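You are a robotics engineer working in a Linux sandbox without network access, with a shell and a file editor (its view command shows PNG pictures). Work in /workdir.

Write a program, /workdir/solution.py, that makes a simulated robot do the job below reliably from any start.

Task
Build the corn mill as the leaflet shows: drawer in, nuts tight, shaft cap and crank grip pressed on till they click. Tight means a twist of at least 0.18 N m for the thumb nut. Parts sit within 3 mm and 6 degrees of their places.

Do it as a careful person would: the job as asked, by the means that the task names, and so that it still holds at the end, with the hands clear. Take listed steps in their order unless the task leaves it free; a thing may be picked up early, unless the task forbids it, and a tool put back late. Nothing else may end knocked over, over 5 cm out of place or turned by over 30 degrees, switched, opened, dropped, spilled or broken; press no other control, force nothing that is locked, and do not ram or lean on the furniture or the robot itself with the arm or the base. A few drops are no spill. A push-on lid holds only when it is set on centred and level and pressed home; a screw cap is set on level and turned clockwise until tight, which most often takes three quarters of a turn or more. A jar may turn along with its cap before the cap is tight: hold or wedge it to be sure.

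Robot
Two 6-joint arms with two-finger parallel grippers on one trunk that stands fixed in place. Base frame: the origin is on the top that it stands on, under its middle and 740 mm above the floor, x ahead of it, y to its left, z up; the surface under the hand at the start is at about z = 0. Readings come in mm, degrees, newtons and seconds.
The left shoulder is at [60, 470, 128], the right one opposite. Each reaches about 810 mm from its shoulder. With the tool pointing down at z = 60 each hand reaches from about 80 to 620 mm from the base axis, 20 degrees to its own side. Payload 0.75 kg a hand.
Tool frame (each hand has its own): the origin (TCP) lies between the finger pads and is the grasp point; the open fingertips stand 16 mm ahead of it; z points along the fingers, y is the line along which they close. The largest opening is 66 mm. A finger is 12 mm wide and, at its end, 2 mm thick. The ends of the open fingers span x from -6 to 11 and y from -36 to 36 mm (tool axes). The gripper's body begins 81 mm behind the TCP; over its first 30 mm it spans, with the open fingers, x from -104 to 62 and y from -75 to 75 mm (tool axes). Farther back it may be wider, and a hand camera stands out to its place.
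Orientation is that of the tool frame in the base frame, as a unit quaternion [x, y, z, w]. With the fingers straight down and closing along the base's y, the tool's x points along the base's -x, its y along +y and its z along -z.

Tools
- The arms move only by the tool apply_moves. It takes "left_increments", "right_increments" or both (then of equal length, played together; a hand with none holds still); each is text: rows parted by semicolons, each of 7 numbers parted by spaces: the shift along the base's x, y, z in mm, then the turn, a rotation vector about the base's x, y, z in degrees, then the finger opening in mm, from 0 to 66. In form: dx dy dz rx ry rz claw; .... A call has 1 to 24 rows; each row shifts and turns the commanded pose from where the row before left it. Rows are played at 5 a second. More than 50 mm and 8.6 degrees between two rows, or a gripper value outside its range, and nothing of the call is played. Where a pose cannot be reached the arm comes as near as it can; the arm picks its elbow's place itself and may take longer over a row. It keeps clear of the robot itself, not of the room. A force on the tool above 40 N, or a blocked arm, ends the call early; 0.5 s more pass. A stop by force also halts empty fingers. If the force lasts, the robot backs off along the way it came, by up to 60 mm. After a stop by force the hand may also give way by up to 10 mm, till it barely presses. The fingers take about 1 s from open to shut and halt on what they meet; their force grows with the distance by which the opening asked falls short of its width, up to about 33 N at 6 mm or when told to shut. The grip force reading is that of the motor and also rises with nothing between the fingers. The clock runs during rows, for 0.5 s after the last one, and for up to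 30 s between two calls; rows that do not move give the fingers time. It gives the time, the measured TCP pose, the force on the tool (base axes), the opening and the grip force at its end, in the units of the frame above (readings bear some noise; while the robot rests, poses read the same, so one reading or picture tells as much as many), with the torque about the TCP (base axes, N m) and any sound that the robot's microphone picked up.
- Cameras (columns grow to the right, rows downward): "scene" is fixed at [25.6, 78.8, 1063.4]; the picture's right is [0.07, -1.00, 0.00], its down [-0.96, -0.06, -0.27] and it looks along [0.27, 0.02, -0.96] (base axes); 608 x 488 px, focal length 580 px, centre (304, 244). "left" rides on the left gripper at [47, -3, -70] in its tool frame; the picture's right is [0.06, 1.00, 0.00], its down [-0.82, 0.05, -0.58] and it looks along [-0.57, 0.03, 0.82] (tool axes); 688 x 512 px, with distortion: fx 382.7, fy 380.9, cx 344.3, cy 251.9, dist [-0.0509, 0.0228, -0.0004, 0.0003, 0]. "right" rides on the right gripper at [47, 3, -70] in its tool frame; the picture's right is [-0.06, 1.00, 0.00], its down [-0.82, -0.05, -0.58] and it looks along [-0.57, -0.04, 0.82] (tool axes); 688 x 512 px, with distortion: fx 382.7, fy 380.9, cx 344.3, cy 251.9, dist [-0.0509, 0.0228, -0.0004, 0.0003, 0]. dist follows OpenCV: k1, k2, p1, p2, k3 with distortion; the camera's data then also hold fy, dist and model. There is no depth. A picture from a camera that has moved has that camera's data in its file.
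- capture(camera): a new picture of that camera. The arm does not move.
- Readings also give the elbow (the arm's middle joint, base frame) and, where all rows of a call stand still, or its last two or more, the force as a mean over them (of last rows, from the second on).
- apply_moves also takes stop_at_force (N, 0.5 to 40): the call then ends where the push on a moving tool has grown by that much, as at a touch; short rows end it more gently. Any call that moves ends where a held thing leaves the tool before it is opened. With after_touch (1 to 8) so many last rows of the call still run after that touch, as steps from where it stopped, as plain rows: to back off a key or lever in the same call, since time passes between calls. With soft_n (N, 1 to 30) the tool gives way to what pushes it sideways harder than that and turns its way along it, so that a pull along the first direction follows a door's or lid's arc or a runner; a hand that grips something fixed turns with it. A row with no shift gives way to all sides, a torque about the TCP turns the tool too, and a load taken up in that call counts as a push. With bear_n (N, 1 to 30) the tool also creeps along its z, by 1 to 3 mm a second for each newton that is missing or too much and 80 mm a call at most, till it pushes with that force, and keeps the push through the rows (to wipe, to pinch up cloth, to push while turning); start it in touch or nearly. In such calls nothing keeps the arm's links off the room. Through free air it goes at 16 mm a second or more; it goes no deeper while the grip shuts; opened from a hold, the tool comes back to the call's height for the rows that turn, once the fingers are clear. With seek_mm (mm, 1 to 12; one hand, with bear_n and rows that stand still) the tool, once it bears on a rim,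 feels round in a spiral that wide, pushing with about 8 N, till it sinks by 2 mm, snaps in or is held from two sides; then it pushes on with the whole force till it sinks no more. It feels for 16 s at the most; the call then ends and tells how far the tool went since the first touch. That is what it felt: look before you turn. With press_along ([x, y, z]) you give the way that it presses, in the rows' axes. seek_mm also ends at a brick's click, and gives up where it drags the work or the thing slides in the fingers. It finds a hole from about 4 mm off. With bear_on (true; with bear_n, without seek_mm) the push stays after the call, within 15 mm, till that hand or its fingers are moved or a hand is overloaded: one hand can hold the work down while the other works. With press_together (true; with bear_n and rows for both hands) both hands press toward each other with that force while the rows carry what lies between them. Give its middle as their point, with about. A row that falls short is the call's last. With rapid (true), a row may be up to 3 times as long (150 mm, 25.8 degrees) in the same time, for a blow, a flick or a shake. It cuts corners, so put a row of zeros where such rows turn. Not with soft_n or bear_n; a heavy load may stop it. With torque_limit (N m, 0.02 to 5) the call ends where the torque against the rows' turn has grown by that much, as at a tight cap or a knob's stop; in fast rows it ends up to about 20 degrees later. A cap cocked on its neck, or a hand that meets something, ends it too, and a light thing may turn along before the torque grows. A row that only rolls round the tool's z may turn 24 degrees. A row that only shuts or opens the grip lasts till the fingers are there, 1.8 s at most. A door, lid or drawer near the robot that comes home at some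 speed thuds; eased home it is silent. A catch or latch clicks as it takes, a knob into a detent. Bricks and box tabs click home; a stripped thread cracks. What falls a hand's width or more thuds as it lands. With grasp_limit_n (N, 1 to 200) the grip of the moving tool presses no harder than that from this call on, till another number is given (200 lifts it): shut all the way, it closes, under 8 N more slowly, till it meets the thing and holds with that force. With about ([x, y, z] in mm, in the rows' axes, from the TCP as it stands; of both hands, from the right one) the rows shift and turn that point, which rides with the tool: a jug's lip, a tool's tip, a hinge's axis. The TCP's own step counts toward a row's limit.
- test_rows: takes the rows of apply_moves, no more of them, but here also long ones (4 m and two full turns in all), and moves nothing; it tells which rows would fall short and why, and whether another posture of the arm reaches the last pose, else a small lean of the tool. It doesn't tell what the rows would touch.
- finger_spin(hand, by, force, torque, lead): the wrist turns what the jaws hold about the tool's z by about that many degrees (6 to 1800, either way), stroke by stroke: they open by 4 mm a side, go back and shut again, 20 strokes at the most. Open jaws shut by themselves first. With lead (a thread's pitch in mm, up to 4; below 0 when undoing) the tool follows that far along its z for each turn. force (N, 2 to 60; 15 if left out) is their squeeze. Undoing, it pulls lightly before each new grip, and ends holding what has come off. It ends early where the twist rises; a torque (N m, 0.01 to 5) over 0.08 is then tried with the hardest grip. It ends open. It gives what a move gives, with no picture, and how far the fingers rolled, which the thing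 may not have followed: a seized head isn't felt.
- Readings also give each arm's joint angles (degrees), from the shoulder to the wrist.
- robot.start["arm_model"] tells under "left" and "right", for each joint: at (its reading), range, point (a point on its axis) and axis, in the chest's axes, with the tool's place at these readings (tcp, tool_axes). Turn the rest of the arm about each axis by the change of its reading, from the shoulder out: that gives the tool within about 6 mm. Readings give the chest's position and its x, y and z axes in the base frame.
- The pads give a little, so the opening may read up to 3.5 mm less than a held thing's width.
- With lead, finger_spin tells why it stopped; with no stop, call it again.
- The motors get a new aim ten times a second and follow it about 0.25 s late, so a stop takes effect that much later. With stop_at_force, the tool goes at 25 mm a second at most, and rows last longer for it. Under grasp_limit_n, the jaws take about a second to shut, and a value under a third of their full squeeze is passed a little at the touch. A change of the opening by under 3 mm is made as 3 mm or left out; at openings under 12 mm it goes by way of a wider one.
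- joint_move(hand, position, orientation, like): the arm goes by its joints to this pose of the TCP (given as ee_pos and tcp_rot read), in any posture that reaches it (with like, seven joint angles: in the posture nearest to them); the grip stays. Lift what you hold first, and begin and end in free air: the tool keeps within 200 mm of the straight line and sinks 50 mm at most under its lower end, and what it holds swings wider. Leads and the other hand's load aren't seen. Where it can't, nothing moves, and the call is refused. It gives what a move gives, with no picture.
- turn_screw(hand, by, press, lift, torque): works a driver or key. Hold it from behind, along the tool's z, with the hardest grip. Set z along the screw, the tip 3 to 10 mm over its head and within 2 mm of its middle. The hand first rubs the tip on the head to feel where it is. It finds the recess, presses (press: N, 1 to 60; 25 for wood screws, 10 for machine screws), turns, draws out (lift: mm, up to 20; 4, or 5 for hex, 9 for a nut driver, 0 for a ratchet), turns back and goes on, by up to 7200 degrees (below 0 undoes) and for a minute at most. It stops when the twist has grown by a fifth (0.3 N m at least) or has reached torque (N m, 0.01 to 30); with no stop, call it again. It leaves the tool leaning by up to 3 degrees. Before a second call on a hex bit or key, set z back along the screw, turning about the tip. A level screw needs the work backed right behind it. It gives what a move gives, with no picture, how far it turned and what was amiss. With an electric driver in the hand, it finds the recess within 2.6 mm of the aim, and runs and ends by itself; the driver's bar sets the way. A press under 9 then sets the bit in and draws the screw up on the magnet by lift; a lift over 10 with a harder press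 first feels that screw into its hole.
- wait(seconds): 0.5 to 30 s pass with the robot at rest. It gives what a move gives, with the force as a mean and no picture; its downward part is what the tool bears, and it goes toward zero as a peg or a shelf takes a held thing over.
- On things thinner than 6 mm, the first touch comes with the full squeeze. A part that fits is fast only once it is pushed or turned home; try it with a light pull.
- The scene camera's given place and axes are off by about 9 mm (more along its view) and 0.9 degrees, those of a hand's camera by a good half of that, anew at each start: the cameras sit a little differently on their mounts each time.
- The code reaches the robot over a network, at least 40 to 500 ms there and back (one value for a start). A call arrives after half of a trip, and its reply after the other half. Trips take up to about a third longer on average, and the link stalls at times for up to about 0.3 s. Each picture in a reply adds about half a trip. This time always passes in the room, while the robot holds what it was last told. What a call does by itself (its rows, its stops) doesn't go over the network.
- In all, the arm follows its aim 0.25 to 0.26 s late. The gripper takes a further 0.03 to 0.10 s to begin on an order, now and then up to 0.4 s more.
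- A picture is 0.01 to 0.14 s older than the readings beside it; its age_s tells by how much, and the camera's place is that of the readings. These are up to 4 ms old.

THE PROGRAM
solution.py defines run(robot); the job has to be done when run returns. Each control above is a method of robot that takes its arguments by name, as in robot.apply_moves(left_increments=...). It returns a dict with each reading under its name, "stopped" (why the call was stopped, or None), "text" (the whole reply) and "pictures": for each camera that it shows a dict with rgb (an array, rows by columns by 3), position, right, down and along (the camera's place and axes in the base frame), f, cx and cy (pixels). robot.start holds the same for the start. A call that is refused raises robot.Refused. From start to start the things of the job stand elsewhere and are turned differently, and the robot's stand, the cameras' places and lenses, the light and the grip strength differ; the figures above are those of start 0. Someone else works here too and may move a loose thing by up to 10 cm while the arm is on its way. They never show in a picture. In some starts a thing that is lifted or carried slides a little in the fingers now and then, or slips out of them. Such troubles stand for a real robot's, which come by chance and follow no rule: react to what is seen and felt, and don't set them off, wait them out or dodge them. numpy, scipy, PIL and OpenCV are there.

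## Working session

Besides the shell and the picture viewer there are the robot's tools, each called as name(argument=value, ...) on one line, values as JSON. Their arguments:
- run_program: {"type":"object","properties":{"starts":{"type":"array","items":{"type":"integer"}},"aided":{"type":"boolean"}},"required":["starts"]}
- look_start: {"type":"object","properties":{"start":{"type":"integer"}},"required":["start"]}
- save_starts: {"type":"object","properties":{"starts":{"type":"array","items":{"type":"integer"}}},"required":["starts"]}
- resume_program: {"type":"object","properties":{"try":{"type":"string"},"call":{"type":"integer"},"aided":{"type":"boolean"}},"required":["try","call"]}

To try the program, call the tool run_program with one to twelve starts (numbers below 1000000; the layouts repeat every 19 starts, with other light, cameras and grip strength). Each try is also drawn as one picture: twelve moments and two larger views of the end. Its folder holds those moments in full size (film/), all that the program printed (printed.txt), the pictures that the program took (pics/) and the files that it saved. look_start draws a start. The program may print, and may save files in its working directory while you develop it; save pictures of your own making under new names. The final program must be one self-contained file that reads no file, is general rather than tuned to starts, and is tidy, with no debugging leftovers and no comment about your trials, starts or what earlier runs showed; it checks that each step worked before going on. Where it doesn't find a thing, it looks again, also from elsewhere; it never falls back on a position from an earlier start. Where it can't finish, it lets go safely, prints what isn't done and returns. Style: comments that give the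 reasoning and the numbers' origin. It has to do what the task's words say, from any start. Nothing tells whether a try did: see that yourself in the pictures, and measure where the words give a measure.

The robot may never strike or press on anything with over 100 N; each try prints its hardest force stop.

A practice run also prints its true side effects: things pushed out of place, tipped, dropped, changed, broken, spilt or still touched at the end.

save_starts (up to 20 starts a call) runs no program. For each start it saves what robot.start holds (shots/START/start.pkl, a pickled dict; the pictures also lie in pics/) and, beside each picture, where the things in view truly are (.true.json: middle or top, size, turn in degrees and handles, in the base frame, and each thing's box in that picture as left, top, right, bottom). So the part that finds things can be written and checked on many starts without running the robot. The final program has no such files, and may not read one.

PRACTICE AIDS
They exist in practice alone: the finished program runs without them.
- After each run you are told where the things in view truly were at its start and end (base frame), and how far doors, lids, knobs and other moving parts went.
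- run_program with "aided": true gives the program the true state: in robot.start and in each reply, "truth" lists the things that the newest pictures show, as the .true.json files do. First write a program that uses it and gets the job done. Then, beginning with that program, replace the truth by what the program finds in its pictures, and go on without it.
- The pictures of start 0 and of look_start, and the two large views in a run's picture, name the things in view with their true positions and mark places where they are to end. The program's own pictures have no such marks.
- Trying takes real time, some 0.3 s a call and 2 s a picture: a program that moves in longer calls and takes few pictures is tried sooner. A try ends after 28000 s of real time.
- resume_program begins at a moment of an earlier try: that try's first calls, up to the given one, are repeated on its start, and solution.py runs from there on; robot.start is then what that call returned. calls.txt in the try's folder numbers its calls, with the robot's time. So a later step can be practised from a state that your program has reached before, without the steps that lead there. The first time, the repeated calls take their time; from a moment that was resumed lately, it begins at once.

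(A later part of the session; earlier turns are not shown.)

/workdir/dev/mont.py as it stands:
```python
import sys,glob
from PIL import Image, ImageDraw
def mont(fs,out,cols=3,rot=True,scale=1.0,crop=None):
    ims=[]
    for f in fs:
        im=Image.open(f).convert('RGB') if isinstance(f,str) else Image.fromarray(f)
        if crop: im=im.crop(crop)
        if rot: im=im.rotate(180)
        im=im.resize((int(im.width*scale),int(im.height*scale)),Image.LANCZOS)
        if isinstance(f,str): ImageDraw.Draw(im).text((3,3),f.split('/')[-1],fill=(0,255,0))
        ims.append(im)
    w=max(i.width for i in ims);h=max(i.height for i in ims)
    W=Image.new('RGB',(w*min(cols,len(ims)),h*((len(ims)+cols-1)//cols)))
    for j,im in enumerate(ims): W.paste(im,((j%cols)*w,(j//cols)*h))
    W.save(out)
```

```bash
cd /workdir; cat src/80_job.py src/90_run.py
```

```text
# ---------------------------------------------------------------------------------------- the job

DRAWER_SEAT = upright(0, -17.5, 13.3)
SHAFT_TOP = 216.0     # with the shaft on its spring
CRANK_YAW = -30.0     # in the leaflet's view from above it points 30 degrees to the front of the bridge
# Sideways offsets (mm) to try, one after the other, when a hole does not take its pin.
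PROBES = [np.zeros(3)] * 2 + [r * heading(a + 20 * r) for r, step in ((1.2, 90), (2.4, 60)) for a in range(0, 360, step)]


def at(x, z, yaw=0.0):
    return upright(x, 0, z, yaw)


class Job(Stand):
    def __init__(self, robot):
        super().__init__(robot)
        self.snapped = []    # the push fits that have been heard to go home

    def ready(self, thing):
        """See to it that the mill is known, and that a part stands where the left hand can take it."""
        if self.mill.place is None:
            self.find_mill()
        for last in [False] * 5 + [True]:
            if thing.place is None:
                self.search([thing], thing.haunt[:3] * (1, 1, 0))
            takers = [arm for arm in self.arms if self.can_take(arm, thing)]
            if takers or thing.fitted:
                break
            if last:
                raise Trouble(f"the {thing.kind.name} cannot be stood up")
            self.right_up(thing)
        if self.right in takers and (self.left not in takers or self.left.range_to(thing.at) > 560):
            self.hand_over(thing)

    def seat(self, thing, seat):
        thing.seat, thing.place = seat, self.mill.place @ seat

    # The drawer

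    def pusher(self, y, z=30.0):
        """The easiest pose with the fingertips at a point in front of the drawer's knob."""
        blocks = self.blocks(*self.trays, *(part for part in self.parts if part.kind is DRAWER))
        tools = [pinch(carry(self.mill.place, (0, y, z)), yaw_of(self.mill.place) + 90 + yaw) for yaw in (0, 180, 90, -90)]
        costs = [self.awkwardness(self.left, tool, 30, 0, blocks) + 8 * k for k, tool in enumerate(tools)]
        if min(costs) == np.inf:
            raise Trouble("the left hand cannot get in front of the drawer")
        return tools[int(np.argmin(costs))]

    def front_picture(self):
        """A picture of the mill's front from as straight before it as the wrist can turn."""
        arm, knob = self.left, carry(self.mill.place, (0, -80, 10))
        for aside in (0, 25, -25, 50, -50, 70, -70):
            toward = yaw_of(self.mill.place) + 90 + aside
            point = knob - 30 * heading(toward)
            side = wrap(toward - bearing(point - arm.shoulder))
            view = self.look_at(arm, point, side, 125) if abs(side) < 160 else None
            if view is not None:
                return self.checked(view)
        raise Trouble("the mill's front cannot be looked at")

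    def feed_drawer(self, drawer):
        """Hold the drawer by its front wall and feed it into the opening, which leaves it only 2 mm
        all round, out of the camera's sight. So it goes in askew, an upper corner first, with 6 mm
        of room. That corner is then borne against the opening's, where it stays while the
        drawer is set straight. The deck stops the inner finger when 34 mm are still to go."""
        arm = self.left

        def inside(depth, out=-2.0, askew=0.0):
            corner = pose(turn([0, 0, 6 * askew]) @ turn([-10 * askew, 0, 0]), (53.3 + min(out, 1.5), depth - 65, 66 + out))
            return self.mill.place @ corner @ pose(at=(-51, -70.5, -49))

        self.ready(drawer)
        self.place_mill(True)
        self.front_picture()
        hold, _ = self.choose(arm, drawer, [inside(-14, -6, 1)], 40)
        self.pick(arm, drawer, hold)
        self.travel(arm, shifted(inside(-16, -6, 1), 30 * UP) @ inverse(arm.hold))
        self.check_held(snap(arm))
        arm.go(inside(-12, -6, 1) @ inverse(arm.hold), 15)
        arm.settle(inside(-8, -6, 1) @ inverse(arm.hold), carry(arm.hold, (51, 70, 49)), 0.9, 5)
        try:
            for stage in ((7, -6, 1), (7, 3, 1), (12, 3, 0.6), (18, 2, 0.3), (28, 0, 0), (22, -2, 0)):
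                arm.go(inside(*stage) @ inverse(arm.hold), 8, learn=False)
                note("feed", stage, gap(inverse(self.mill.place) @ arm.tool @ arm.hold, inverse(self.mill.place) @ inside(*stage)), arm.force)
            # If it is in, the opening's sides keep the wrist from swinging it, and that joint lags.
            lags = []
            for angle in (4, -8, 4):
                arm.roll(angle, 2)
                lags.append(arm.order[5] - arm.q[5])
            note("swing", np.array(lags))
            if lags[0] - lags[1] < 1.2:
                raise Trouble("the drawer has not found its opening")
            for depth in (45, 65, 84):
                arm.go(inside(depth, -2.5) @ inverse(arm.hold), 12, learn=False)
                note("feed", depth, gap(inverse(self.mill.place) @ arm.tool @ arm.hold, inverse(self.mill.place) @ inside(depth)), arm.force)
        except Trouble:
            # It has to be out from under the deck before the hand may rise.
            if arm.held is not None:
                arm.go(inside(-25, -3) @ inverse(arm.hold), 10, learn=False)
            raise
        self.let_go(arm, 50)
        self.seat(drawer, shifted(DRAWER_SEAT, (0, -36, 0)))

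    def drawer_gap(self, drawer):
        """Measure how far the drawer stands out of its opening; None if it is not seen there."""
        view, offs = self.front_picture(), np.arange(-3, 100, 0.5)
        places = [self.mill.place @ shifted(DRAWER_SEAT, (0, -off, 0)) for off in offs]
        k, score = self.best_of(view, drawer, places)
        # The empty opening has much the same edges, but no brass knob.
        knob = view.read(view.coloured(BRASS), view.project(carry(places[k], circle(0, -63, 30, 5)))).mean()
        note("drawer gap", offs[k], score, knob, view=view, items=[(DRAWER.shape, places[k], self.screens(view, drawer))])
        if score < (0.3 if knob > 0.4 else 0.5):
            return None
        self.seat(drawer, shifted(DRAWER_SEAT, (0, -offs[k] * (offs[k] > 1.5), 0)))
        return offs[k]

    def close_drawer(self, drawer):
        """Push the drawer home by its knob with the shut fingers, and see that it is."""
        arm = self.left
        for give in (6.0, 9.0, 12.0):
            start = drawer.seat[1, 3] - 98
            tool, inward = self.pusher(start), self.mill.place[:3, 1]
            self.travel(arm, tool, 0)
            left = arm.advance(shifted(tool, (-96 - start) * inward), inward, 6.0, give, press=True, learn=False)
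            note("push", left, arm.force)
            arm.go(shifted(arm.tool, 15 * UP - 20 * inward), 20)
            off = self.drawer_gap(drawer)
            if off is None:
                drawer.lose()
                raise Trouble("the drawer is not seen in its opening")
            if off <= 1.5:
                return
        raise Trouble("the drawer does not close")

    def put_drawer_in(self, drawer):
        if self.mill.place is None:
            self.find_mill()
        if drawer.place is None and np.linalg.norm(drawer.haunt[:2] - self.mill.at[:2]) < 130:
            self.drawer_gap(drawer)    # lost so near, it may be in the opening
        if not drawer.fitted:
            self.feed_drawer(drawer)
        self.close_drawer(drawer)
        self.slides = 0

    # Parts that go on from above

    def thread(self, seat, gate):
        """Bring the held part's hole over the tip of a pin, at the height `gate`, and down past it."""
        arm, above = self.left, gate - seat[2, 3]
        for probe in PROBES:
            self.check_held(self.mill_picture(arm))
            goal = shifted(self.mill.place @ seat, probe) @ inverse(arm.hold)
            arm.settle(shifted(goal, (above + 3) * UP), arm.hold[:3, 3], 0.6, 7)
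            note("over", gap(arm.tool, shifted(goal, (above + 3) * UP)))
            left = arm.advance(shifted(goal, (above - 8) * UP), -UP, 2.5, 7.0, learn=False)
            note("gate", gate, probe[:2], left, arm.force)
            if left < 2:
                return
            arm.go(shifted(goal, (above + 8) * UP), 10, learn=False)
        raise Trouble(f"the {arm.held.kind.name} does not go over its pin")

    def bring(self, thing, seat, gates, cost=lambda tool: 0.0):
        """Fetch a part and lower it over the pins' tips, at the heights `gates`, onto a seat in the
        mill. Tell that seat, turned as the part has been set on."""
        arm = self.left
        self.ready(thing)
        places = [self.mill.place @ seat @ upright(0, 0, 0, yaw) for yaw in np.arange(0, 360, thing.kind.period)]
        inward, rise = self.mill.at - places[0][:3, 3], gates[0] - seat[2, 3] + 10

        def costs(tool):
            # Off the middle, the camera should look toward the mill so as to see enough of it.
            away = abs(wrap(bearing(-tool[:3, 0]) - bearing(inward))) if np.hypot(*inward[:2]) > 20 else 0.0
            return cost(tool) + away / 8

        hold, place = self.choose(arm, thing, places, rise, costs)
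        seat = inverse(self.mill.place) @ place
        self.pick(arm, thing, hold)
        self.travel(arm, shifted(self.mill.place @ seat, rise * UP) @ inverse(arm.hold))
        for gate in gates:
            goal = shifted(self.mill.place @ seat, (gate - seat[2, 3] + 10) * UP) @ inverse(arm.hold)
            if arm.tool[2, 3] > goal[2, 3] + 8:
                arm.go(goal, 12, learn=False)
            self.thread(seat, gate)
        goal = self.mill.place @ seat @ inverse(arm.hold)
        if arm.tool[2, 3] > goal[2, 3] + 14:
            arm.go(shifted(goal, 8 * UP), 10, learn=False)
        # Should it jam on the way, it mostly slides on once it is let go; the picture will tell.
        left = arm.advance(goal, -UP, 3.0, 8.0, learn=False)
        note("seat", left, arm.force)
        return seat

    def check_seat(self, thing):
        """See that a part sits where it should. One picture that shows it there is enough; what
        seems amiss in one is looked at from other sides."""
        arm, high = self.left, None
        for side in (None, 0, 50, -50):
            view = snap(arm) if side is None else self.look_at(arm, thing.at + thing.kind.height * UP / 2, side, 150)
            if view is None:
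                continue
            found = self.sight_fitted(self.checked(view), thing)
            if found.share > 0.33 and found.count > 8:
                if found.place[2, 3] < thing.at[2] + 3.6:
                    return
                high = found.place
        if high is None:
            thing.lose()
            raise Trouble(f"the {thing.kind.name} is not seen on the mill")
        self.seat(thing, shifted(thing.seat, (high[2, 3] - thing.at[2]) * UP))
        raise Trouble(f"the {thing.kind.name} sticks above its seat")

    def release(self, thing, seat):
        self.let_go(self.left, 30)
        self.seat(thing, seat)
        self.check_seat(thing)

    def stack(self, thing, seat, gates, fall=0.0, cost=lambda tool: 0.0):
        """Set a part on. Where the hand cannot follow it right down, it slides the last `fall` mm."""
        self.release(thing, shifted(self.bring(thing, shifted(seat, fall * UP), gates, cost), -fall * UP))

    def screw_on(self, nut, seat):
        """The nut slides down its rod till 7 mm above the bridge, where it takes the thread, of
        about 1.1 mm pitch. From there it is turned by strokes of the wrist, some seven of them."""
        arm, claw = self.left, NUT.width + 10
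        if not nut.fitted or nut.seat[2, 3] > seat[2, 3] + 10:
            self.stack(nut, shifted(seat, 7 * UP), [ROD_TOP], 2, lambda tool: 99 * (180 - lean_of(tool)))
        if self.mill.place is None:
            self.find_mill()

        def over(yaw, rise=0.0):
            # The fingertips stay 8 mm above the bridge, on which they must not catch.
            return pointing(carry(self.mill.place @ seat, (0, 0, 24 + rise)), yaw)

        def take_nut(roll):
            # A nut held off the wrist's axis drags the whole mill round, so each grip is aimed anew.
            arm.roll(facing - arm.q[5])
            self.mill_picture(arm)
            arm.roll(roll - arm.q[5])
            arm.settle(over(bearing(-arm.tool[:3, 0])), (0, 0, 10), 0.6, 5)
            note("aim", gap(arm.tool, over(bearing(-arm.tool[:3, 0]))), self.mill.at[:2], yaw_of(self.mill.place))
            if abs(arm.grip(0) - NUT.width) > 3.5:
                arm.grip(claw)
                raise Trouble("the fingers did not close on the thumb nut")

        def free_nut():
            arm.relax()
            arm.grip(claw)

        def holds_twist():
            # 0.18 N m is asked; about 0.06 of the reading is the wrist's own friction.
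            twists = []
            while len(twists) < 18 and max(twists, default=0) < 0.33:
                arm.roll(-2, 2)
                twists.append(arm.twist)
            note("tight", np.array(twists) * 100, arm.width)
            return max(twists) > 0.27

        inward = bearing(self.mill.at - nut.at)
        yaw = min((inward + aside for aside in (0, 20, -20)), key=lambda a: self.awkwardness(arm, over(a), 20, claw, self.blocks(nut)))
        self.travel(arm, over(yaw, 20), claw)
        arm.go(over(yaw, 3), 12)
        facing = arm.q[5]
        for _ in range(13):
            take_nut(166)
            stopped = arm.roll(-166 - arm.q[5], torque_limit=0.12)
            note("stroke", arm.q[5], bool(stopped), arm.width)
            free_nut()
            if stopped:
                take_nut(np.clip(facing, -110, 160))
                tight = holds_twist()
                free_nut()
                if tight:
                    break
        else:
            raise Trouble("the thumb nut turns without getting tight")
        arm.roll(facing - arm.q[5])
        arm.go(shifted(arm.tool, 26 * UP), 20)
        self.seat(nut, seat)
        self.check_seat(nut)

    def fit_crank(self, crank, seat):
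        """The crank's hexagon has only 2 degrees of play. So it is borne down on the shaft's and
        turned till it drops on, within a sixth of a turn; then both are turned to their place."""
        arm = self.left
        rest = shifted(seat, 19 * UP) @ upright(0, 0, 0, -30)
        self.bring(crank, rest, [SHAFT_TOP], lambda tool: 0 if arm.joints_for(tool, 601.0) is None else max(0, abs(arm.joints_for(tool, 601.0)[5]) - 80))

        def aim(yaw, z):
            return self.mill.place @ seat @ upright(0, 0, z, yaw) @ inverse(arm.hold)

        def height():
            return (inverse(self.mill.place @ seat) @ arm.tool @ arm.hold)[2, 3]

        for yaw in (*range(-30, 41, 5), *range(35, -41, -5)):
            arm.go(aim(yaw, 9), 5, learn=False)
            note("hex", yaw, height(), arm.force)
            if height() < 13.5:
                break
        else:
            raise Trouble("the crank does not drop on the shaft's hexagon")
        left = arm.advance(aim(yaw, 0), -UP, 3.0, 8.0, learn=False)
        note("crank seat", left)
        if left > 5:
            raise Trouble("the crank sticks on the shaft")
        arm.go(aim(0, 1), 10, learn=False)
        self.check_held(self.mill_picture(arm))
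        arm.go(aim(0, 1), 10, learn=False)
        self.release(crank, seat)

    def measure_crank(self, crank):
        """The crank turns freely with the shaft and sags on it, so it is measured whenever that
        counts. Tell where the tip of its pin is in the mill."""
        if self.mill.place is None:
            self.find_mill()
        for side in (0, 45, -45):
            view = self.look_at(self.left, carry(crank.place, (THROW / 2, 0, 8)), side, 125)
            if view is None:
                continue
            self.checked(view)
            places = [crank.place @ upright(0, 0, 0, yaw) for yaw in range(-180, 180, 2)]
            guess, behind = places[self.best_of(view, crank, places)[0]], self.screens(view, crank)
            found = fit([view], CRANK.shape, guess, doubt_at(guess, guess, (0.5, 0.5, 1.0), (1.0, 2.5, 3.0)), behind, (5, 3, 2))
            seen = inverse(self.mill.place) @ found.place
            note("crank", found.share, found.count, yaw_of(seen), carry(seen, (THROW, 0, 24)), view=view, items=[(CRANK.shape, found.place, behind)])
            if found.share > 0.4 and found.count > 25:
                self.seat(crank, at(0, crank.seat[2, 3], yaw_of(seen)))
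                return carry(seen, (THROW, 0, 24))
        raise Trouble("the crank is not seen on the shaft")

    def press_on(self, thing, seat, gate):
        """Set a push fit on its pin and press, about 3 N harder each time, till it snaps."""
        arm = self.left
        if thing not in self.snapped:
            snaps = arm.snaps
            seat = shifted(self.bring(thing, shifted(seat, 2 * UP), [gate]), -2 * UP)
            goal = self.mill.place @ seat @ inverse(arm.hold)
            for depth in np.arange(3, 37, 3):
                if arm.snaps > snaps or arm.move(shifted(goal, -depth * UP), 10, learn=False):
                    break
                note("press", depth, gap(arm.tool, goal)[:3], arm.force, arm.reply.get("heard"))
            self.let_go(arm, 30)
            self.seat(thing, seat)
            if arm.snaps == snaps:
                raise Trouble(f"the {thing.kind.name} does not snap on")
            self.snapped.append(thing)

    def press_grip_on(self, grip, crank):
        self.ready(grip)
        x, y, tip = self.measure_crank(crank)
        self.press_on(grip, upright(x, y, tip - 16), tip)

    def turn_crank(self, grip, crank):
        """Should the pressing have turned the crank, lead it back by its grip."""
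        arm = self.left
        for _ in range(4):
            x, y, tip = self.measure_crank(crank)
            self.seat(grip, upright(x, y, tip - 16))
            off = wrap(CRANK_YAW - yaw_of(crank.seat))
            if abs(off) < 1.8:    # 2.5 mm at the grip
                return
            hold, _ = self.choose(arm, grip, [grip.place], 20, lambda tool: 99 * (180 - lean_of(tool)))
            tool = grip.place @ hold
            self.travel(arm, drawn_back(tool, hover(grip, tool)), opening(GRIP))
            arm.settle(tool, within=0.9, tries=4)
            arm.grip(0)
            for angle in np.linspace(0, off, 2 + int(abs(off) / 6))[1:]:
                goal = nudged(tool, np.r_[np.zeros(5), angle], self.mill.at)
                arm.go(pose(tool[:3, :3], goal[:3, 3]), 6, learn=False)
            arm.settle(pose(tool[:3, :3], goal[:3, 3]), within=0.7, tries=4)
            arm.relax()
            arm.grip(opening(GRIP))
            arm.go(shifted(arm.tool, 35 * UP), 20)
        raise Trouble("the crank does not stay at its angle")

    def check_drawer(self, drawer):
        if self.mill.place is None:
            self.find_mill()
        off = self.drawer_gap(drawer)
        if off is None:
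            raise Trouble("the drawer is not seen in its opening")
        if off > 1.5:
            self.close_drawer(drawer)

    # The whole

    def steps(self):
        drawer, spring, shaft, ring, hopper, pillar, other_pillar, bridge, nut, other_nut, collar, crank, grip, cap = self.parts
        return [("find the parts", self.find_all),
                ("put the drawer in", self.put_drawer_in, drawer),
                ("place the body", self.place_mill, False),
                ("set the spring on", self.stack, spring, at(0, 76), [PIN_TOP], 9),
                ("set the burr shaft on", self.stack, shaft, at(0, 90), [PIN_TOP]),
                ("set the ring burr on", self.stack, ring, at(0, 76), [SHAFT_TOP, 117], 23),
                ("set the hopper on", self.stack, hopper, at(0, 86), [SHAFT_TOP, 116]),
                ("set the first pillar on", self.stack, pillar, at(ROD, 76), [ROD_TOP]),
                ("set the second pillar on", self.stack, other_pillar, at(-ROD, 76), [ROD_TOP]),
                ("set the bridge on", self.stack, bridge, at(0, 154), [SHAFT_TOP, ROD_TOP]),
                ("tighten the first nut", self.screw_on, nut, at(ROD, 166)),
                ("tighten the second nut", self.screw_on, other_nut, at(-ROD, 166)),
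                ("set the collar on", self.stack, collar, at(0, 166), [SHAFT_TOP]),
                ("set the crank on", self.fit_crank, crank, at(0, 188, CRANK_YAW)),
                ("press the shaft cap on", self.press_on, cap, at(0, 206), SHAFT_TOP),
                ("press the crank grip on", self.press_grip_on, grip, crank),
                ("turn the crank to its place", self.turn_crank, grip, crank),
                ("see that the drawer has stayed in", self.check_drawer, drawer)]

    def recover(self):
        """Empty both hands and lift them."""
        for arm in self.arms:
            if arm.held is not None:
                self.set_down(arm)
            self.rise(arm)

    def attempt(self, step, *arguments):
        for last in [False] * 5 + [True]:
            try:
                self.recover()
                return step(*arguments)
            except Trouble as trouble:
                note("TROUBLE", trouble)
                if last:
                    raise

    def park(self):
        """Leave both hands empty and well clear of the mill."""
        self.recover()
        for arm in self.arms:
            self.clear_for(arm)


def run(robot):
    job = Job(robot)
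    steps = job.steps()
    try:
        while steps:
            job.attempt(*steps[0][1:])
            steps.pop(0)
    except Trouble as trouble:
        print(f"Stopped, since {trouble}. Not done: " + "; ".join(step[0] for step in steps) + ".")
    try:
        job.attempt(job.park)
    except Trouble as trouble:
        print(f"The hands are not parked, since {trouble}.")
    if not steps:
        print("The mill is built.")
```

```bash
cd /workdir; awk '$1>=1340 && $1<=1530' runs/028_start49/notes.txt | cut -c1-200 | head -70; tail -n 12 runs/028_start49/notes.txt | cut -c1-200; cat dev/dbg.py
```

```text
1344 mill 0.89 89 [-0.2 -0.1 -0.1 -0.0 0.0 -0.0]
1344 crank 0.48 52 -31.48 [68.4 -42.4 210.1]
1347 sight crank grip 0.69 61 [1.0 0.0 -0.1 -0.0 -0.0 0.0] 0.94
1357 ## DROP crank grip left [105.0 -38.0 156.0] [68.0 9.0 20.0] tilt 140
1357 TROUBLE the crank grip slipped out of the left hand
1357 == STATE lost 1357 t 2006.60
1362 detect crank grip False [-6, 338, 23, 79] [-8, 325, 25, 89] [-9, 326, 0, 89]
1369 detect crank grip True [-33, 330, 21, 79] [-35, 343, -3, 180] [-37, 356, 25, 89]
1374 detect crank grip False [0, 59, 23, 89] [-7, 68, -12, 0] [-8, 82, 22, 87]
1382 detect crank grip True [-23, 69, 13, 0] [-23, 58, 14, 0] [-24, 84, 14, 89]
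1386 detect crank grip False [-10, 86, -10, 89] [-11, 90, 15, 92] [-12, 87, 17, 89]
1394 detect crank grip True [-21, 63, 15, 0] [-24, 86, 7, 79] [-24, 64, 15, 3]
1399 detect crank grip False [-3, 55, 20, 89] [-6, 55, 20, 89] [-14, 442, 246, 79]
1407 detect crank grip True [-21, 69, 13, 0] [-26, 88, -6, 79] [-27, 83, 7, 79]
1415 detect crank grip False [-11, 199, -131, 79] [-12, 191, -88, 89] [-13, 291, 38, 79]
1421 detect crank grip True [-40, 208, -134, 89] [-40, 179, -119, 79] [-41, 179, -118, 77]
1425 detect crank grip False [2, 65, 20, 76] [-5, 65, 21, 79] [-7, 172, -521, 89]
1432 detect crank grip True [-19, 69, 13, 0] [-20, 57, 26, 79] [-22, 59, 25, 76]
1435 detect crank grip True [-27, 170, -481, 81] [-27, 170, -481, 79] [-29, 155, -536, 79]
1439 detect crank grip False [-5, 383, -3, 79] [-7, 391, -9, 89] [-9, 383, 6, 180]
1444 detect crank grip True [-35, 426, -4, 79] [-35, 423, -6, 79] [-36, 340, 0, 89]
1449 detect crank grip False [-5, 407, -377, 0] [-10, 407, -378, 1] [-10, 302, -11, 89]
1453 detect crank grip True [-36, 424, -412, 79] [-37, 404, -326, 89] [-38, 404, -326, 91]
1460 detect crank grip True [-24, 280, 46, 89] [-25, 262, 3, 79] [-27, 261, 2, 75]
1466 detect crank grip False [-2, 504, 275, 79] [-6, 504, 271, 78] [-10, 170, 457, 79]
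1470 detect crank grip True [-21, 482, 273, 89] [-25, 482, 273, 89] [-25, 512, 247, 79]
1472 detect crank grip True [-21, 226, 489, 79] [-26, 162, 423, 89] [-31, 185, 468, 89]
1476 detect crank grip False [-11, 269, 239, 79] [-13, 269, 239, 80] [-13, 304, 266, 79]
1480 detect crank grip True [-33, 258, 279, 89] [-34, 324, 276, 89] [-34, 286, 268, 79]
1484 detect crank grip False [-17, 389, 10, 79] [-17, 382, -1, 79] [-18, 495, 539, 89]
1489 detect crank grip False [-10, 283, -279, 79] [-12, 290, -276, 79] [-12, 271, -277, 79]
1493 detect crank grip True [-37, 308, -246, 89] [-38, 308, -251, 180] [-39, 273, -251, 89]
1498 detect crank grip False [-7, 557, 701, 89] [-8, 545, 660, 79] [-9, 276, 274, 0]
1504 detect crank grip True [-39, 545, 640, 89] [-42, 544, 667, 79] [-43, 528, 641, 79]
1509 detect crank grip True [-32, 247, 271, 0] [-33, 288, 269, 180] [-34, 286, 269, 179]
1512 detect crank grip False [-19, 236, -429, 180] [-19, 241, -469, 89] [-19, 204, -403, 89]
1516 detect crank grip False [-8, 446, -389, 89] [-11, 446, -389, 87] [-16, 386, -392, 89]
1520 detect crank grip True [-35, 412, -381, 79] [-36, 407, -430, 91] [-37, 424, -412, 79]
1524 detect crank grip False [-12, 619, -543, 0] [-16, 619, -542, 1] [-24, 411, -380, 79]
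1524 TROUBLE not found on the table: crank grip
1524 == STATE lost 1524 t 2445.50
1530 detect crank grip False [-6, 362, -5, 79] [-8, 334, 24, 79] [-8, 330, 1, 89]
1702 detect crank grip True [-39, 479, -245, 180] [-40, 508, -242, 89] [-41, 481, -267, 89]
1702 TROUBLE not found on the table: crank grip
1702 == STATE lost 1702 t 2948.00
1709 detect crank grip False [-5, 336, 23, 79] [-6, 333, 0, 89] [-8, 323, 21, 90]
1716 detect crank grip True [-35, 329, 20, 79] [-35, 361, 21, 79] [-37, 330, 18, 74]
1726 detect crank grip True [-32, 35, -357, 89] [-35, 0, -331, 0] [-36, 35, -356, 88]
1726 TROUBLE the right hand has no free way to [ 250. -350.  270.]
1726 == STATE lost 1726 t 3053.00
1726 TROUBLE the right hand has no free way to [ 250. -350.  270.]
1726 == STATE lost 1726 t 3053.00
1726 TROUBLE the right hand has no free way to [ 250. -350.  270.]
1726 EXC devlib.Trouble: the right hand has no free way to [ 250. -350.  270.]
import sys,glob,cv2,numpy as np
# dbg.py run pat1 pat2 ... : montage of debug overlays, cropped round the green dots unless F=1
import os
run=glob.glob(f'/workdir/runs/{sys.argv[1]}*')[0]; fs=[]
for p in sys.argv[2:]: fs+=sorted(glob.glob(f'{run}/dbg/*{p}*'))
size=int(os.environ.get('S',400)); cols=int(os.environ.get('C',3)); pad=int(os.environ.get('P',60)); out=[]
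for f in fs:
    im=cv2.imread(f); g=(im[...,1].astype(int)-np.maximum(im[...,0],im[...,2])>110)
    if g.any() and not os.environ.get('F'):
        y,x=np.nonzero(g); im=im[max(y.min()-pad,0):y.max()+pad,max(x.min()-pad,0):x.max()+pad]
    im=im[::-1,::-1]; s=size/max(im.shape[:2]); im=cv2.resize(im,None,fx=s,fy=s,interpolation=cv2.INTER_AREA if s<1 else cv2.INTER_CUBIC)
    cv2.putText(im,os.path.basename(f)[:-4],(2,12),0,.4,(0,255,255),1); out.append(im)
h=max(i.shape[0] for i in out); W=np.zeros((h*((len(out)+cols-1)//cols),size*min(cols,len(out)),3),'uint8')
for k,i in enumerate(out): W[k//cols*h:k//cols*h+i.shape[0],k%cols*size:k%cols*size+i.shape[1]]=i
cv2.imwrite('/tmp/a.png',W); print(len(out),W.shape)
```

```bash
cd /workdir; awk '$1>=1195 && $1<=1350' runs/028_start51/notes.txt | cut -c1-200 | head -50; cat dev/devlib.py
```

```text
1202 ## DROP crank left [117.0 -5.0 198.0] [85.0 -30.0 12.0] tilt 0
1202 TROUBLE the crank slipped out of the left hand
1202 == STATE lost 1202 t 1832.00
1208 detect crank False [2, 109, -1, 0] [-3, 108, 0, 2] [-19, 108, 2, 177]
1216 detect crank True [-27, 109, 0, 4] [-31, 110, -2, 0] [-32, 111, 5, 0]
1221 detect crank False [31, 108, 2, 0] [0, 108, 0, 174] [-4, 57, -55, 0]
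1229 detect crank True [-21, 111, 3, 0] [-23, 108, 0, 3] [-31, 109, -1, 0]
1236 detect crank True
1240 detect crank False [20, 109, -2, 0] [-2, 58, -58, 174] [-4, 109, 0, 174]
1246 detect crank True [-26, 109, 0, 4] [-30, 112, 5, 0] [-31, 109, -1, 0]
1255 detect crank True
1260 detect crank False [14, 108, 1, 0] [8, 109, 0, 2] [5, 114, -5, 89]
1268 detect crank True [-30, 109, -2, 0] [-31, 110, -2, 0] [-35, 111, 5, 0]
1275 detect crank True
1283 detect crank False
1288 detect crank False [13, 109, 4, 0] [9, 109, 2, 2] [2, 109, 4, 0]
1295 detect crank True [-23, 110, 5, 0] [-26, 109, 0, 6] [-28, 98, 11, 89]
1301 detect crank False [22, 109, -2, 0] [6, 102, 8, 89] [3, 109, -2, 0]
1307 detect crank True [-23, 108, 0, 3] [-28, 112, 4, 0] [-32, 109, -1, 0]
1312 detect crank False
1317 detect crank False
1322 detect crank False
1327 detect crank False
1332 detect crank False
1337 detect crank False
1340 detect crank False
1344 detect crank False
1348 detect crank False
1348 TROUBLE not found on the table: crank
1348 == STATE lost 1348 t 2137.50
import sys,glob,pickle,json,time,os,io,traceback
sys.path.insert(0,'/workdir/dev')
NOTES=[]; CTX={}
def fmt(x):
    if isinstance(x,np.ndarray): return '['+' '.join(f'{v:.1f}' for v in x.ravel())+']'
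    if isinstance(x,(float,np.floating)): return f'{x:.2f}'
    return str(x)[:110]
def note(*a,view=None,items=None):
    rb=CTX.get('robot'); n=(len(rb.L)-1+rb.base) if rb else 0
    line=f'{n} '+' '.join(fmt(x) for x in a)
    if view is not None and rb:
        os.makedirs('dbg',exist_ok=True); k=len(NOTES); NOTES.append(1)
        with open('fits.pkl','ab') as f: pickle.dump(dict(name=a[0],n=n,i=len(rb.L)-1,place=view.place,tool=getattr(view,'tool',None),hand=view.arm.hand if hasattr(view,'arm') else None,width=view.arm.width if hasattr(view,'arm') else None,found=[i[1] for i in items],args=a[1:]),f)
        cv2.imwrite(f'dbg/{n:04d}_{k:03d}_{str(a[0]).replace(" ","_")}.jpg',draw(view,[(i[0],i[1],(0,255,0),i[2]) for i in items],2,gam=.75)[:,:,::-1],[1,88])
    if rb:
        with open('notes.txt','a') as f: f.write(line+'\n')
    else: print(line)
for f in sorted(glob.glob(os.environ.get('SRC','/workdir/src')+'/[1-8]*.py')):
    exec(compile(open(f).read(),f,'exec'))
from mont import mont
np.set_printoptions(precision=2,suppress=True,linewidth=200)
class Log:
    def __init__(s,robot,base=0):
        s.r=robot; s.L=[('start',{},robot.start)]; s.start=robot.start; s.Refused=robot.Refused; s.base=base; CTX['robot']=s
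    def __getattr__(s,n):
        def f(**k):
            o=getattr(s.r,n)(**k); s.L.append((n,k,o)); return o
        return f
    def save(s):
        for n,k,o in s.L:
            for p in o.get('pictures',{}).values(): p['rgb']=cv2.imencode('.png',np.asarray(p['rgb']))[1]
        pickle.dump(s.L,open('log.pkl','wb'))
def load(run):
    L=pickle.load(open(glob.glob(f'/workdir/runs/{run}*/log.pkl')[0],'rb'))
    for n,k,o in L:
        for p in o.get('pictures',{}).values():
            if p['rgb'].ndim<3: p['rgb']=cv2.imdecode(p['rgb'],1)
    return L
KINDS={k.name:k for k in list(globals().values()) if isinstance(k,Kind)}
class P(pickle.Pickler):
    def persistent_id(s,o): return o.name if isinstance(o,Kind) else 'robot' if isinstance(o,Log) else None
def keep(job,name):
    rb=CTX['robot']; n=len(rb.L)-1+rb.base
    with open(f'state_{n}.pkl','wb') as f: P(f).dump(job)
    note('== STATE',name,n,'t',job.left.reply['time_s'])
def restore(path,robot):
    class U(pickle.Unpickler):
        def persistent_load(s,i): return robot if i=='robot' else KINDS[i]
    return U(open(path,'rb')).load()
NAMES={'mill body':'mill body','drawer':'meal drawer','spring':'burr spring','pillar':'brass pillar','bridge':'mill bridge','collar':'shaft collar','burr tray':'mill burr tray','drawer tray':'mill drawer tray'}
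FIX={'mill body':pose(at=(0,-3,0)),'crank':upright(0,39,0,-90),'bridge':upright(0,0,0,90),'burr tray':upright(0,0,0,90),'drawer tray':upright(0,0,0,90)}
def truth_of(things,name):
    return [upright(t['centre'][0],t['centre'][1],t['foot_top_z'][0],t['yaw'])@FIX.get(name,np.eye(4)) for t in things if t['name']==NAMES.get(name,name)]
def layout_truth(start):
    B=truth_of(start['truth'],'mill body')[0]
    for s in range(19):
        T=max((json.load(open(f))['things'] for f in glob.glob(f'/workdir/shots/{s}/pics/*.true.json')),key=len)
        if np.abs(gap(truth_of(T,'mill body')[0],B)).max()<3: return T
def fill_from_truth(job,start):
    T=layout_truth(start); used={}
    job.trays[0].place=truth_of(T,'burr tray')[0]
    for t in [job.mill]+job.parts:
        k=used[t.kind.name]=used.get(t.kind.name,-1)+1; t.place=truth_of(T,t.kind.name)[k]
    job.trays[1].place=levelled(job.parts[7].place@pose(at=(-50,70,0)),0)
def tell(job,robot,names=None):
    o=robot.capture(camera='scene'); T=o.get('truth',[]); B=truth_of(T,'mill body')
    for t in T:
        if B and t['name']!='mill body' and np.hypot(*(np.array(t['centre'])-B[0][:3,3])[:2])<110 and (not names or NAMES.get(names,names)==t['name']):
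            note('TRUE',t['name'],carry(inverse(B[0]),t['centre']),t['foot_top_z'],'yaw',wrap(t['yaw']-yaw_of(B[0])),'tilt',t['tilt'])
def draw(view,items,scale=2,crop=None,gam=0.7,pad=25):
    im=(255*(view.rgb/255)**gam).astype('uint8')
    im=cv2.resize(im,None,fx=scale,fy=scale,interpolation=cv2.INTER_CUBIC); allp=[]
    for it in items:
        sh,pl=it[:2]; col=it[2] if len(it)>2 else (0,255,0)
        p,r,w=view.outline(sh,pl,it[3] if len(it)>3 else (),4.0)
        px=view.project(carry(pl,p)); allp.append(px)
        for q in (px+.5)*scale-.5: cv2.circle(im,tuple(np.rint(q*16).astype(int)),12,col,-1,cv2.LINE_AA,4)
    if crop=='auto':
        a=np.vstack(allp)
        if len(a)==0: return im
        lo=np.maximum(a.min(0)-pad,0).astype(int); hi=(a.max(0)+pad).astype(int); crop=(lo[0],lo[1],hi[0],hi[1])
    if crop: im=im[int(crop[1]*scale):int(crop[3]*scale),int(crop[0]*scale):int(crop[2]*scale)]
    return np.ascontiguousarray(im)
def tiles(ims,out,size=440,cols=4):
    o=[]
    for im in ims:
        s=size/max(im.shape[:2]); o.append(cv2.resize(im,None,fx=s,fy=s,interpolation=cv2.INTER_AREA if s<1 else cv2.INTER_CUBIC))
    mont(o,out,cols=cols,rot=False)
_snap=snap
def snap(arm):
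    v=_snap(arm); rb=CTX.get('robot')
    if rb:
        with open('fits.pkl','ab') as f: pickle.dump(dict(name='snap',n=len(rb.L)-1+rb.base,i=len(rb.L)-1,place=v.place,tool=v.tool,hand=arm.hand,width=arm.width,found=[],args=()),f)
    return v
```

```bash
cd /workdir; S=420 C=4 P=110 python3 dev/dbg.py 028_start51 1208_ 1216_ 1221_ 1229_; cp /tmp/a.png /tmp/b.png;  S=420 C=4 P=110 python3 dev/dbg.py 028_start49 1374_ 1382_ 1394_ 1425_; python3 -c "
import cv2,numpy as np
a=cv2.imread('/tmp/a.png');b=cv2.imread('/tmp/b.png');w=max(a.shape[1],b.shape[1])
cv2.imwrite('/tmp/a.png',np.vstack([np.pad(i,((0,0),(0,w-i.shape[1]),(0,0))) for i in (b,a)]))"
```

```text
4 (420, 1680, 3)
4 (420, 1680, 3)
```

View /tmp/a.png

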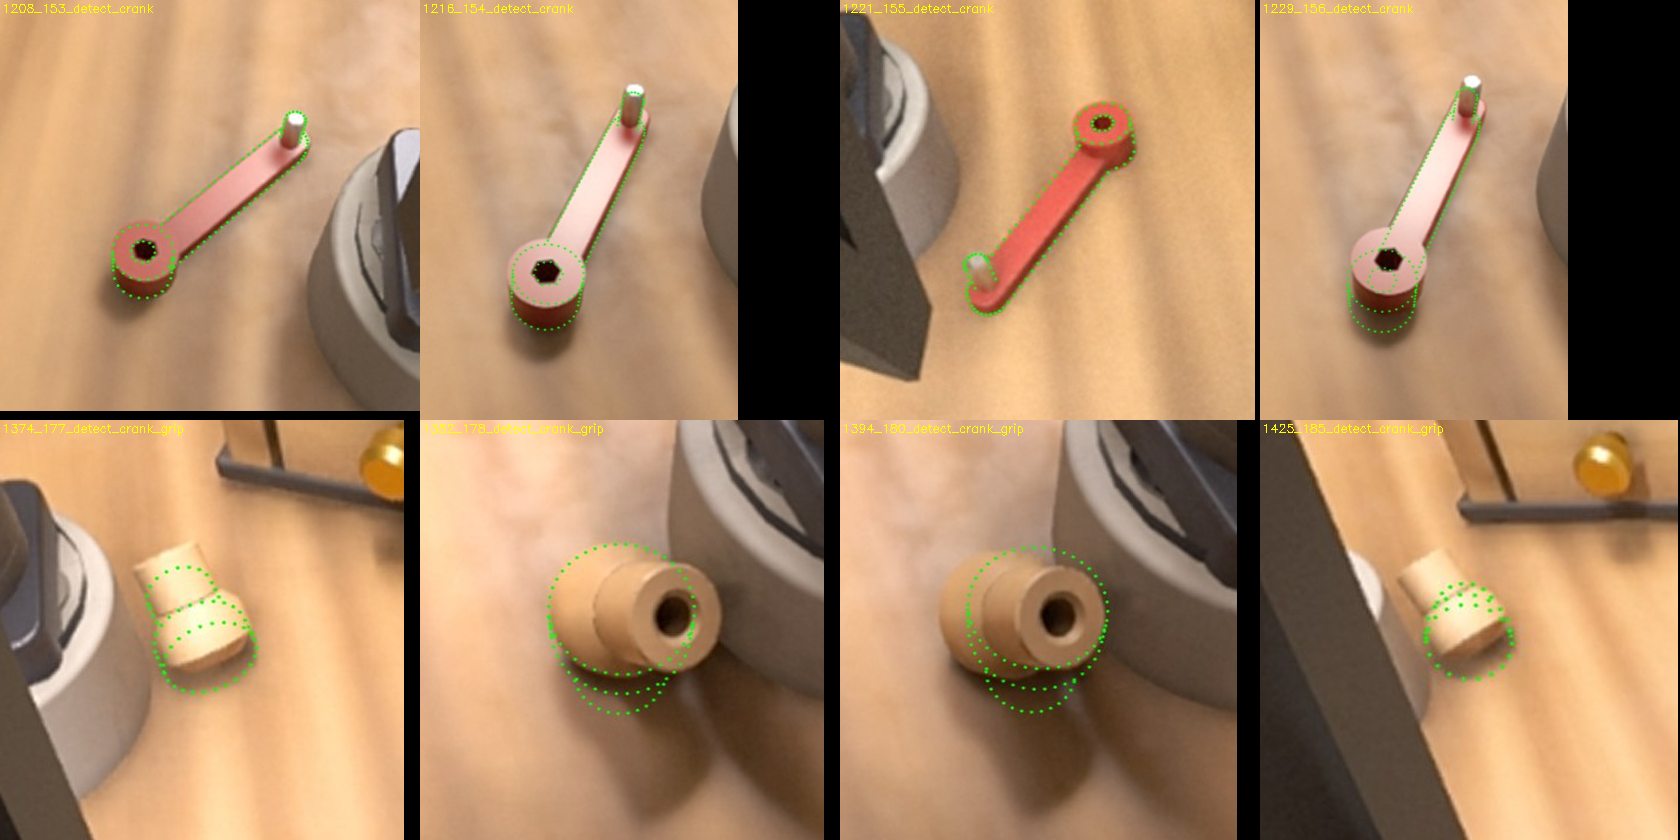

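```bash
cd /workdir; awk '$1>=236' runs/028_start54/notes.txt | cut -c1-200; grep -n "" runs/028_start54/calls.txt | sed -n '340,356p' | cut -c1-220
```

```text
237 turned 5.00
237 mill 0.91 307 [0.2 -0.5 -0.1 -0.1 0.1 2.2]
237 stand [212.6 164.3]
238 == STATE 2 place the body 238 t 440.10
238 ## STEP 3 set the spring on
241 sight spring 0.00 0 [0.0 0.0 0.0 0.0 0.0 -0.0] 1.00
241 TROUBLE the spring is no longer where it was
241 == STATE lost 241 t 444.20
245 detect spring False [42, 314, -70, 0] [33, 315, -77, 89] [32, 307, -74, 89]
249 detect spring True [21, 314, -79, 89] [17, 314, -70, 0] [14, 314, -66, 89]
249 righting spring right 51.47 [8.0, np.float64(17.336251478971718)] [90.0 0.0 0.0 90.0]
251 sight spring 0.47 11 [-1.3 -1.2 -0.0 0.0 0.0 -0.1] 1.00
251 TROUBLE the spring is no longer where it lay
251 == STATE lost 251 t 444.20
255 detect spring False [46, 314, -70, 0] [23, 313, -78, 89] [14, 307, -75, 89]
259 detect spring True [20, 314, -70, 3] [17, 314, -70, 0] [11, 320, -74, 89]
261 sight spring 0.98 65 [0.1 0.2 -0.1 0.0 -0.0 0.0] 1.00
272 held spring 0.86 48 15.10 [0.4 -0.1 0.2 -0.0 -0.3 0.0]
278 put -1.26 [-1.2 -3.9 13.4]
285 sight spring 0.83 52 [-1.3 -0.1 -0.0 -0.0 0.0 -0.0] 0.81
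298 ## DROP spring left [120.0 -6.0 138.0] [139.0 13.0 8.0] tilt 90
298 TROUBLE the spring slipped out of the left hand
298 == STATE lost 298 t 555.90
304 detect spring False [21, 128, 18, 89] [6, -15, -88, 89] [5, -14, -57, 89]
309 detect spring True [22, 127, 7, 89] [9, 127, 18, 89] [-1, 139, 28, 89]
309 righting spring right 96.24 [15.6] [90.0 25.0 40.0 25.0]
313 sight spring 0.62 23 [0.8 -0.8 -0.0 0.0 -0.0 -1.8] 0.96
322 held spring 0.95 55 15.30 [-0.1 -0.0 0.1 0.0 0.2 0.1]
327 put -1.86 [-0.6 -5.0 8.0]
335 detect spring False [33, 140, -11, 0] [21, 133, -11, 89] [18, 147, -10, 89]
339 detect spring True [21, 133, -7, 89] [17, 140, -12, 0] [14, 146, -11, 89]
339 righting spring right 67.17 [15.6] [90.0 43.0 40.0 7.0]
343 sight spring 0.65 21 [1.0 -2.7 -0.0 0.0 0.0 0.8] 0.87
350 stopped stopped in row 24 (right hand): the force on the tool passed its limit at 40 N (the readings are from after th 15.10 [-2.5 -4.3 0.3]
351 TROUBLE the right hand was stopped: stopped in row 24 (right hand): the force on the tool passed its limit at 40 N (th
352 stopped stopped in row 3 (right hand): the force on the tool passed its limit at 40 N (the readings are from after the 15.10 [-3.6 -8.8 1.7]
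353 TROUBLE the right hand was stopped: stopped in row 3 (right hand): the force on the tool passed its limit at 40 N (the
354 stopped stopped in row 3 (right hand): the force on the tool passed its limit at 40 N (the readings are from after the 15.10 [0.3 3.7 0.3]
355 TROUBLE the right hand was stopped: stopped in row 3 (right hand): the force on the tool passed its limit at 40 N (the
355 EXC devlib.Trouble: the right hand was stopped: stopped in row 3 (right hand): the force on the tool passed its li
340:340 652.3 s apply_moves
341:341 655.8 s apply_moves
342:342 659.3 s apply_moves
343:343 659.5 s capture
344:344 664.2 s apply_moves
345:345 665.3 s apply_moves
346:346 667.0 s apply_moves
347:347 668.1 s apply_moves
348:348 669.4 s apply_moves
349:349 671.0 s apply_moves
350:350 676.9 s apply_moves
351:351 678.6 s wait
352:352 680.9 s apply_moves
353:353 683.0 s wait
354:354 685.5 s apply_moves
355:355 687.2 s wait
```

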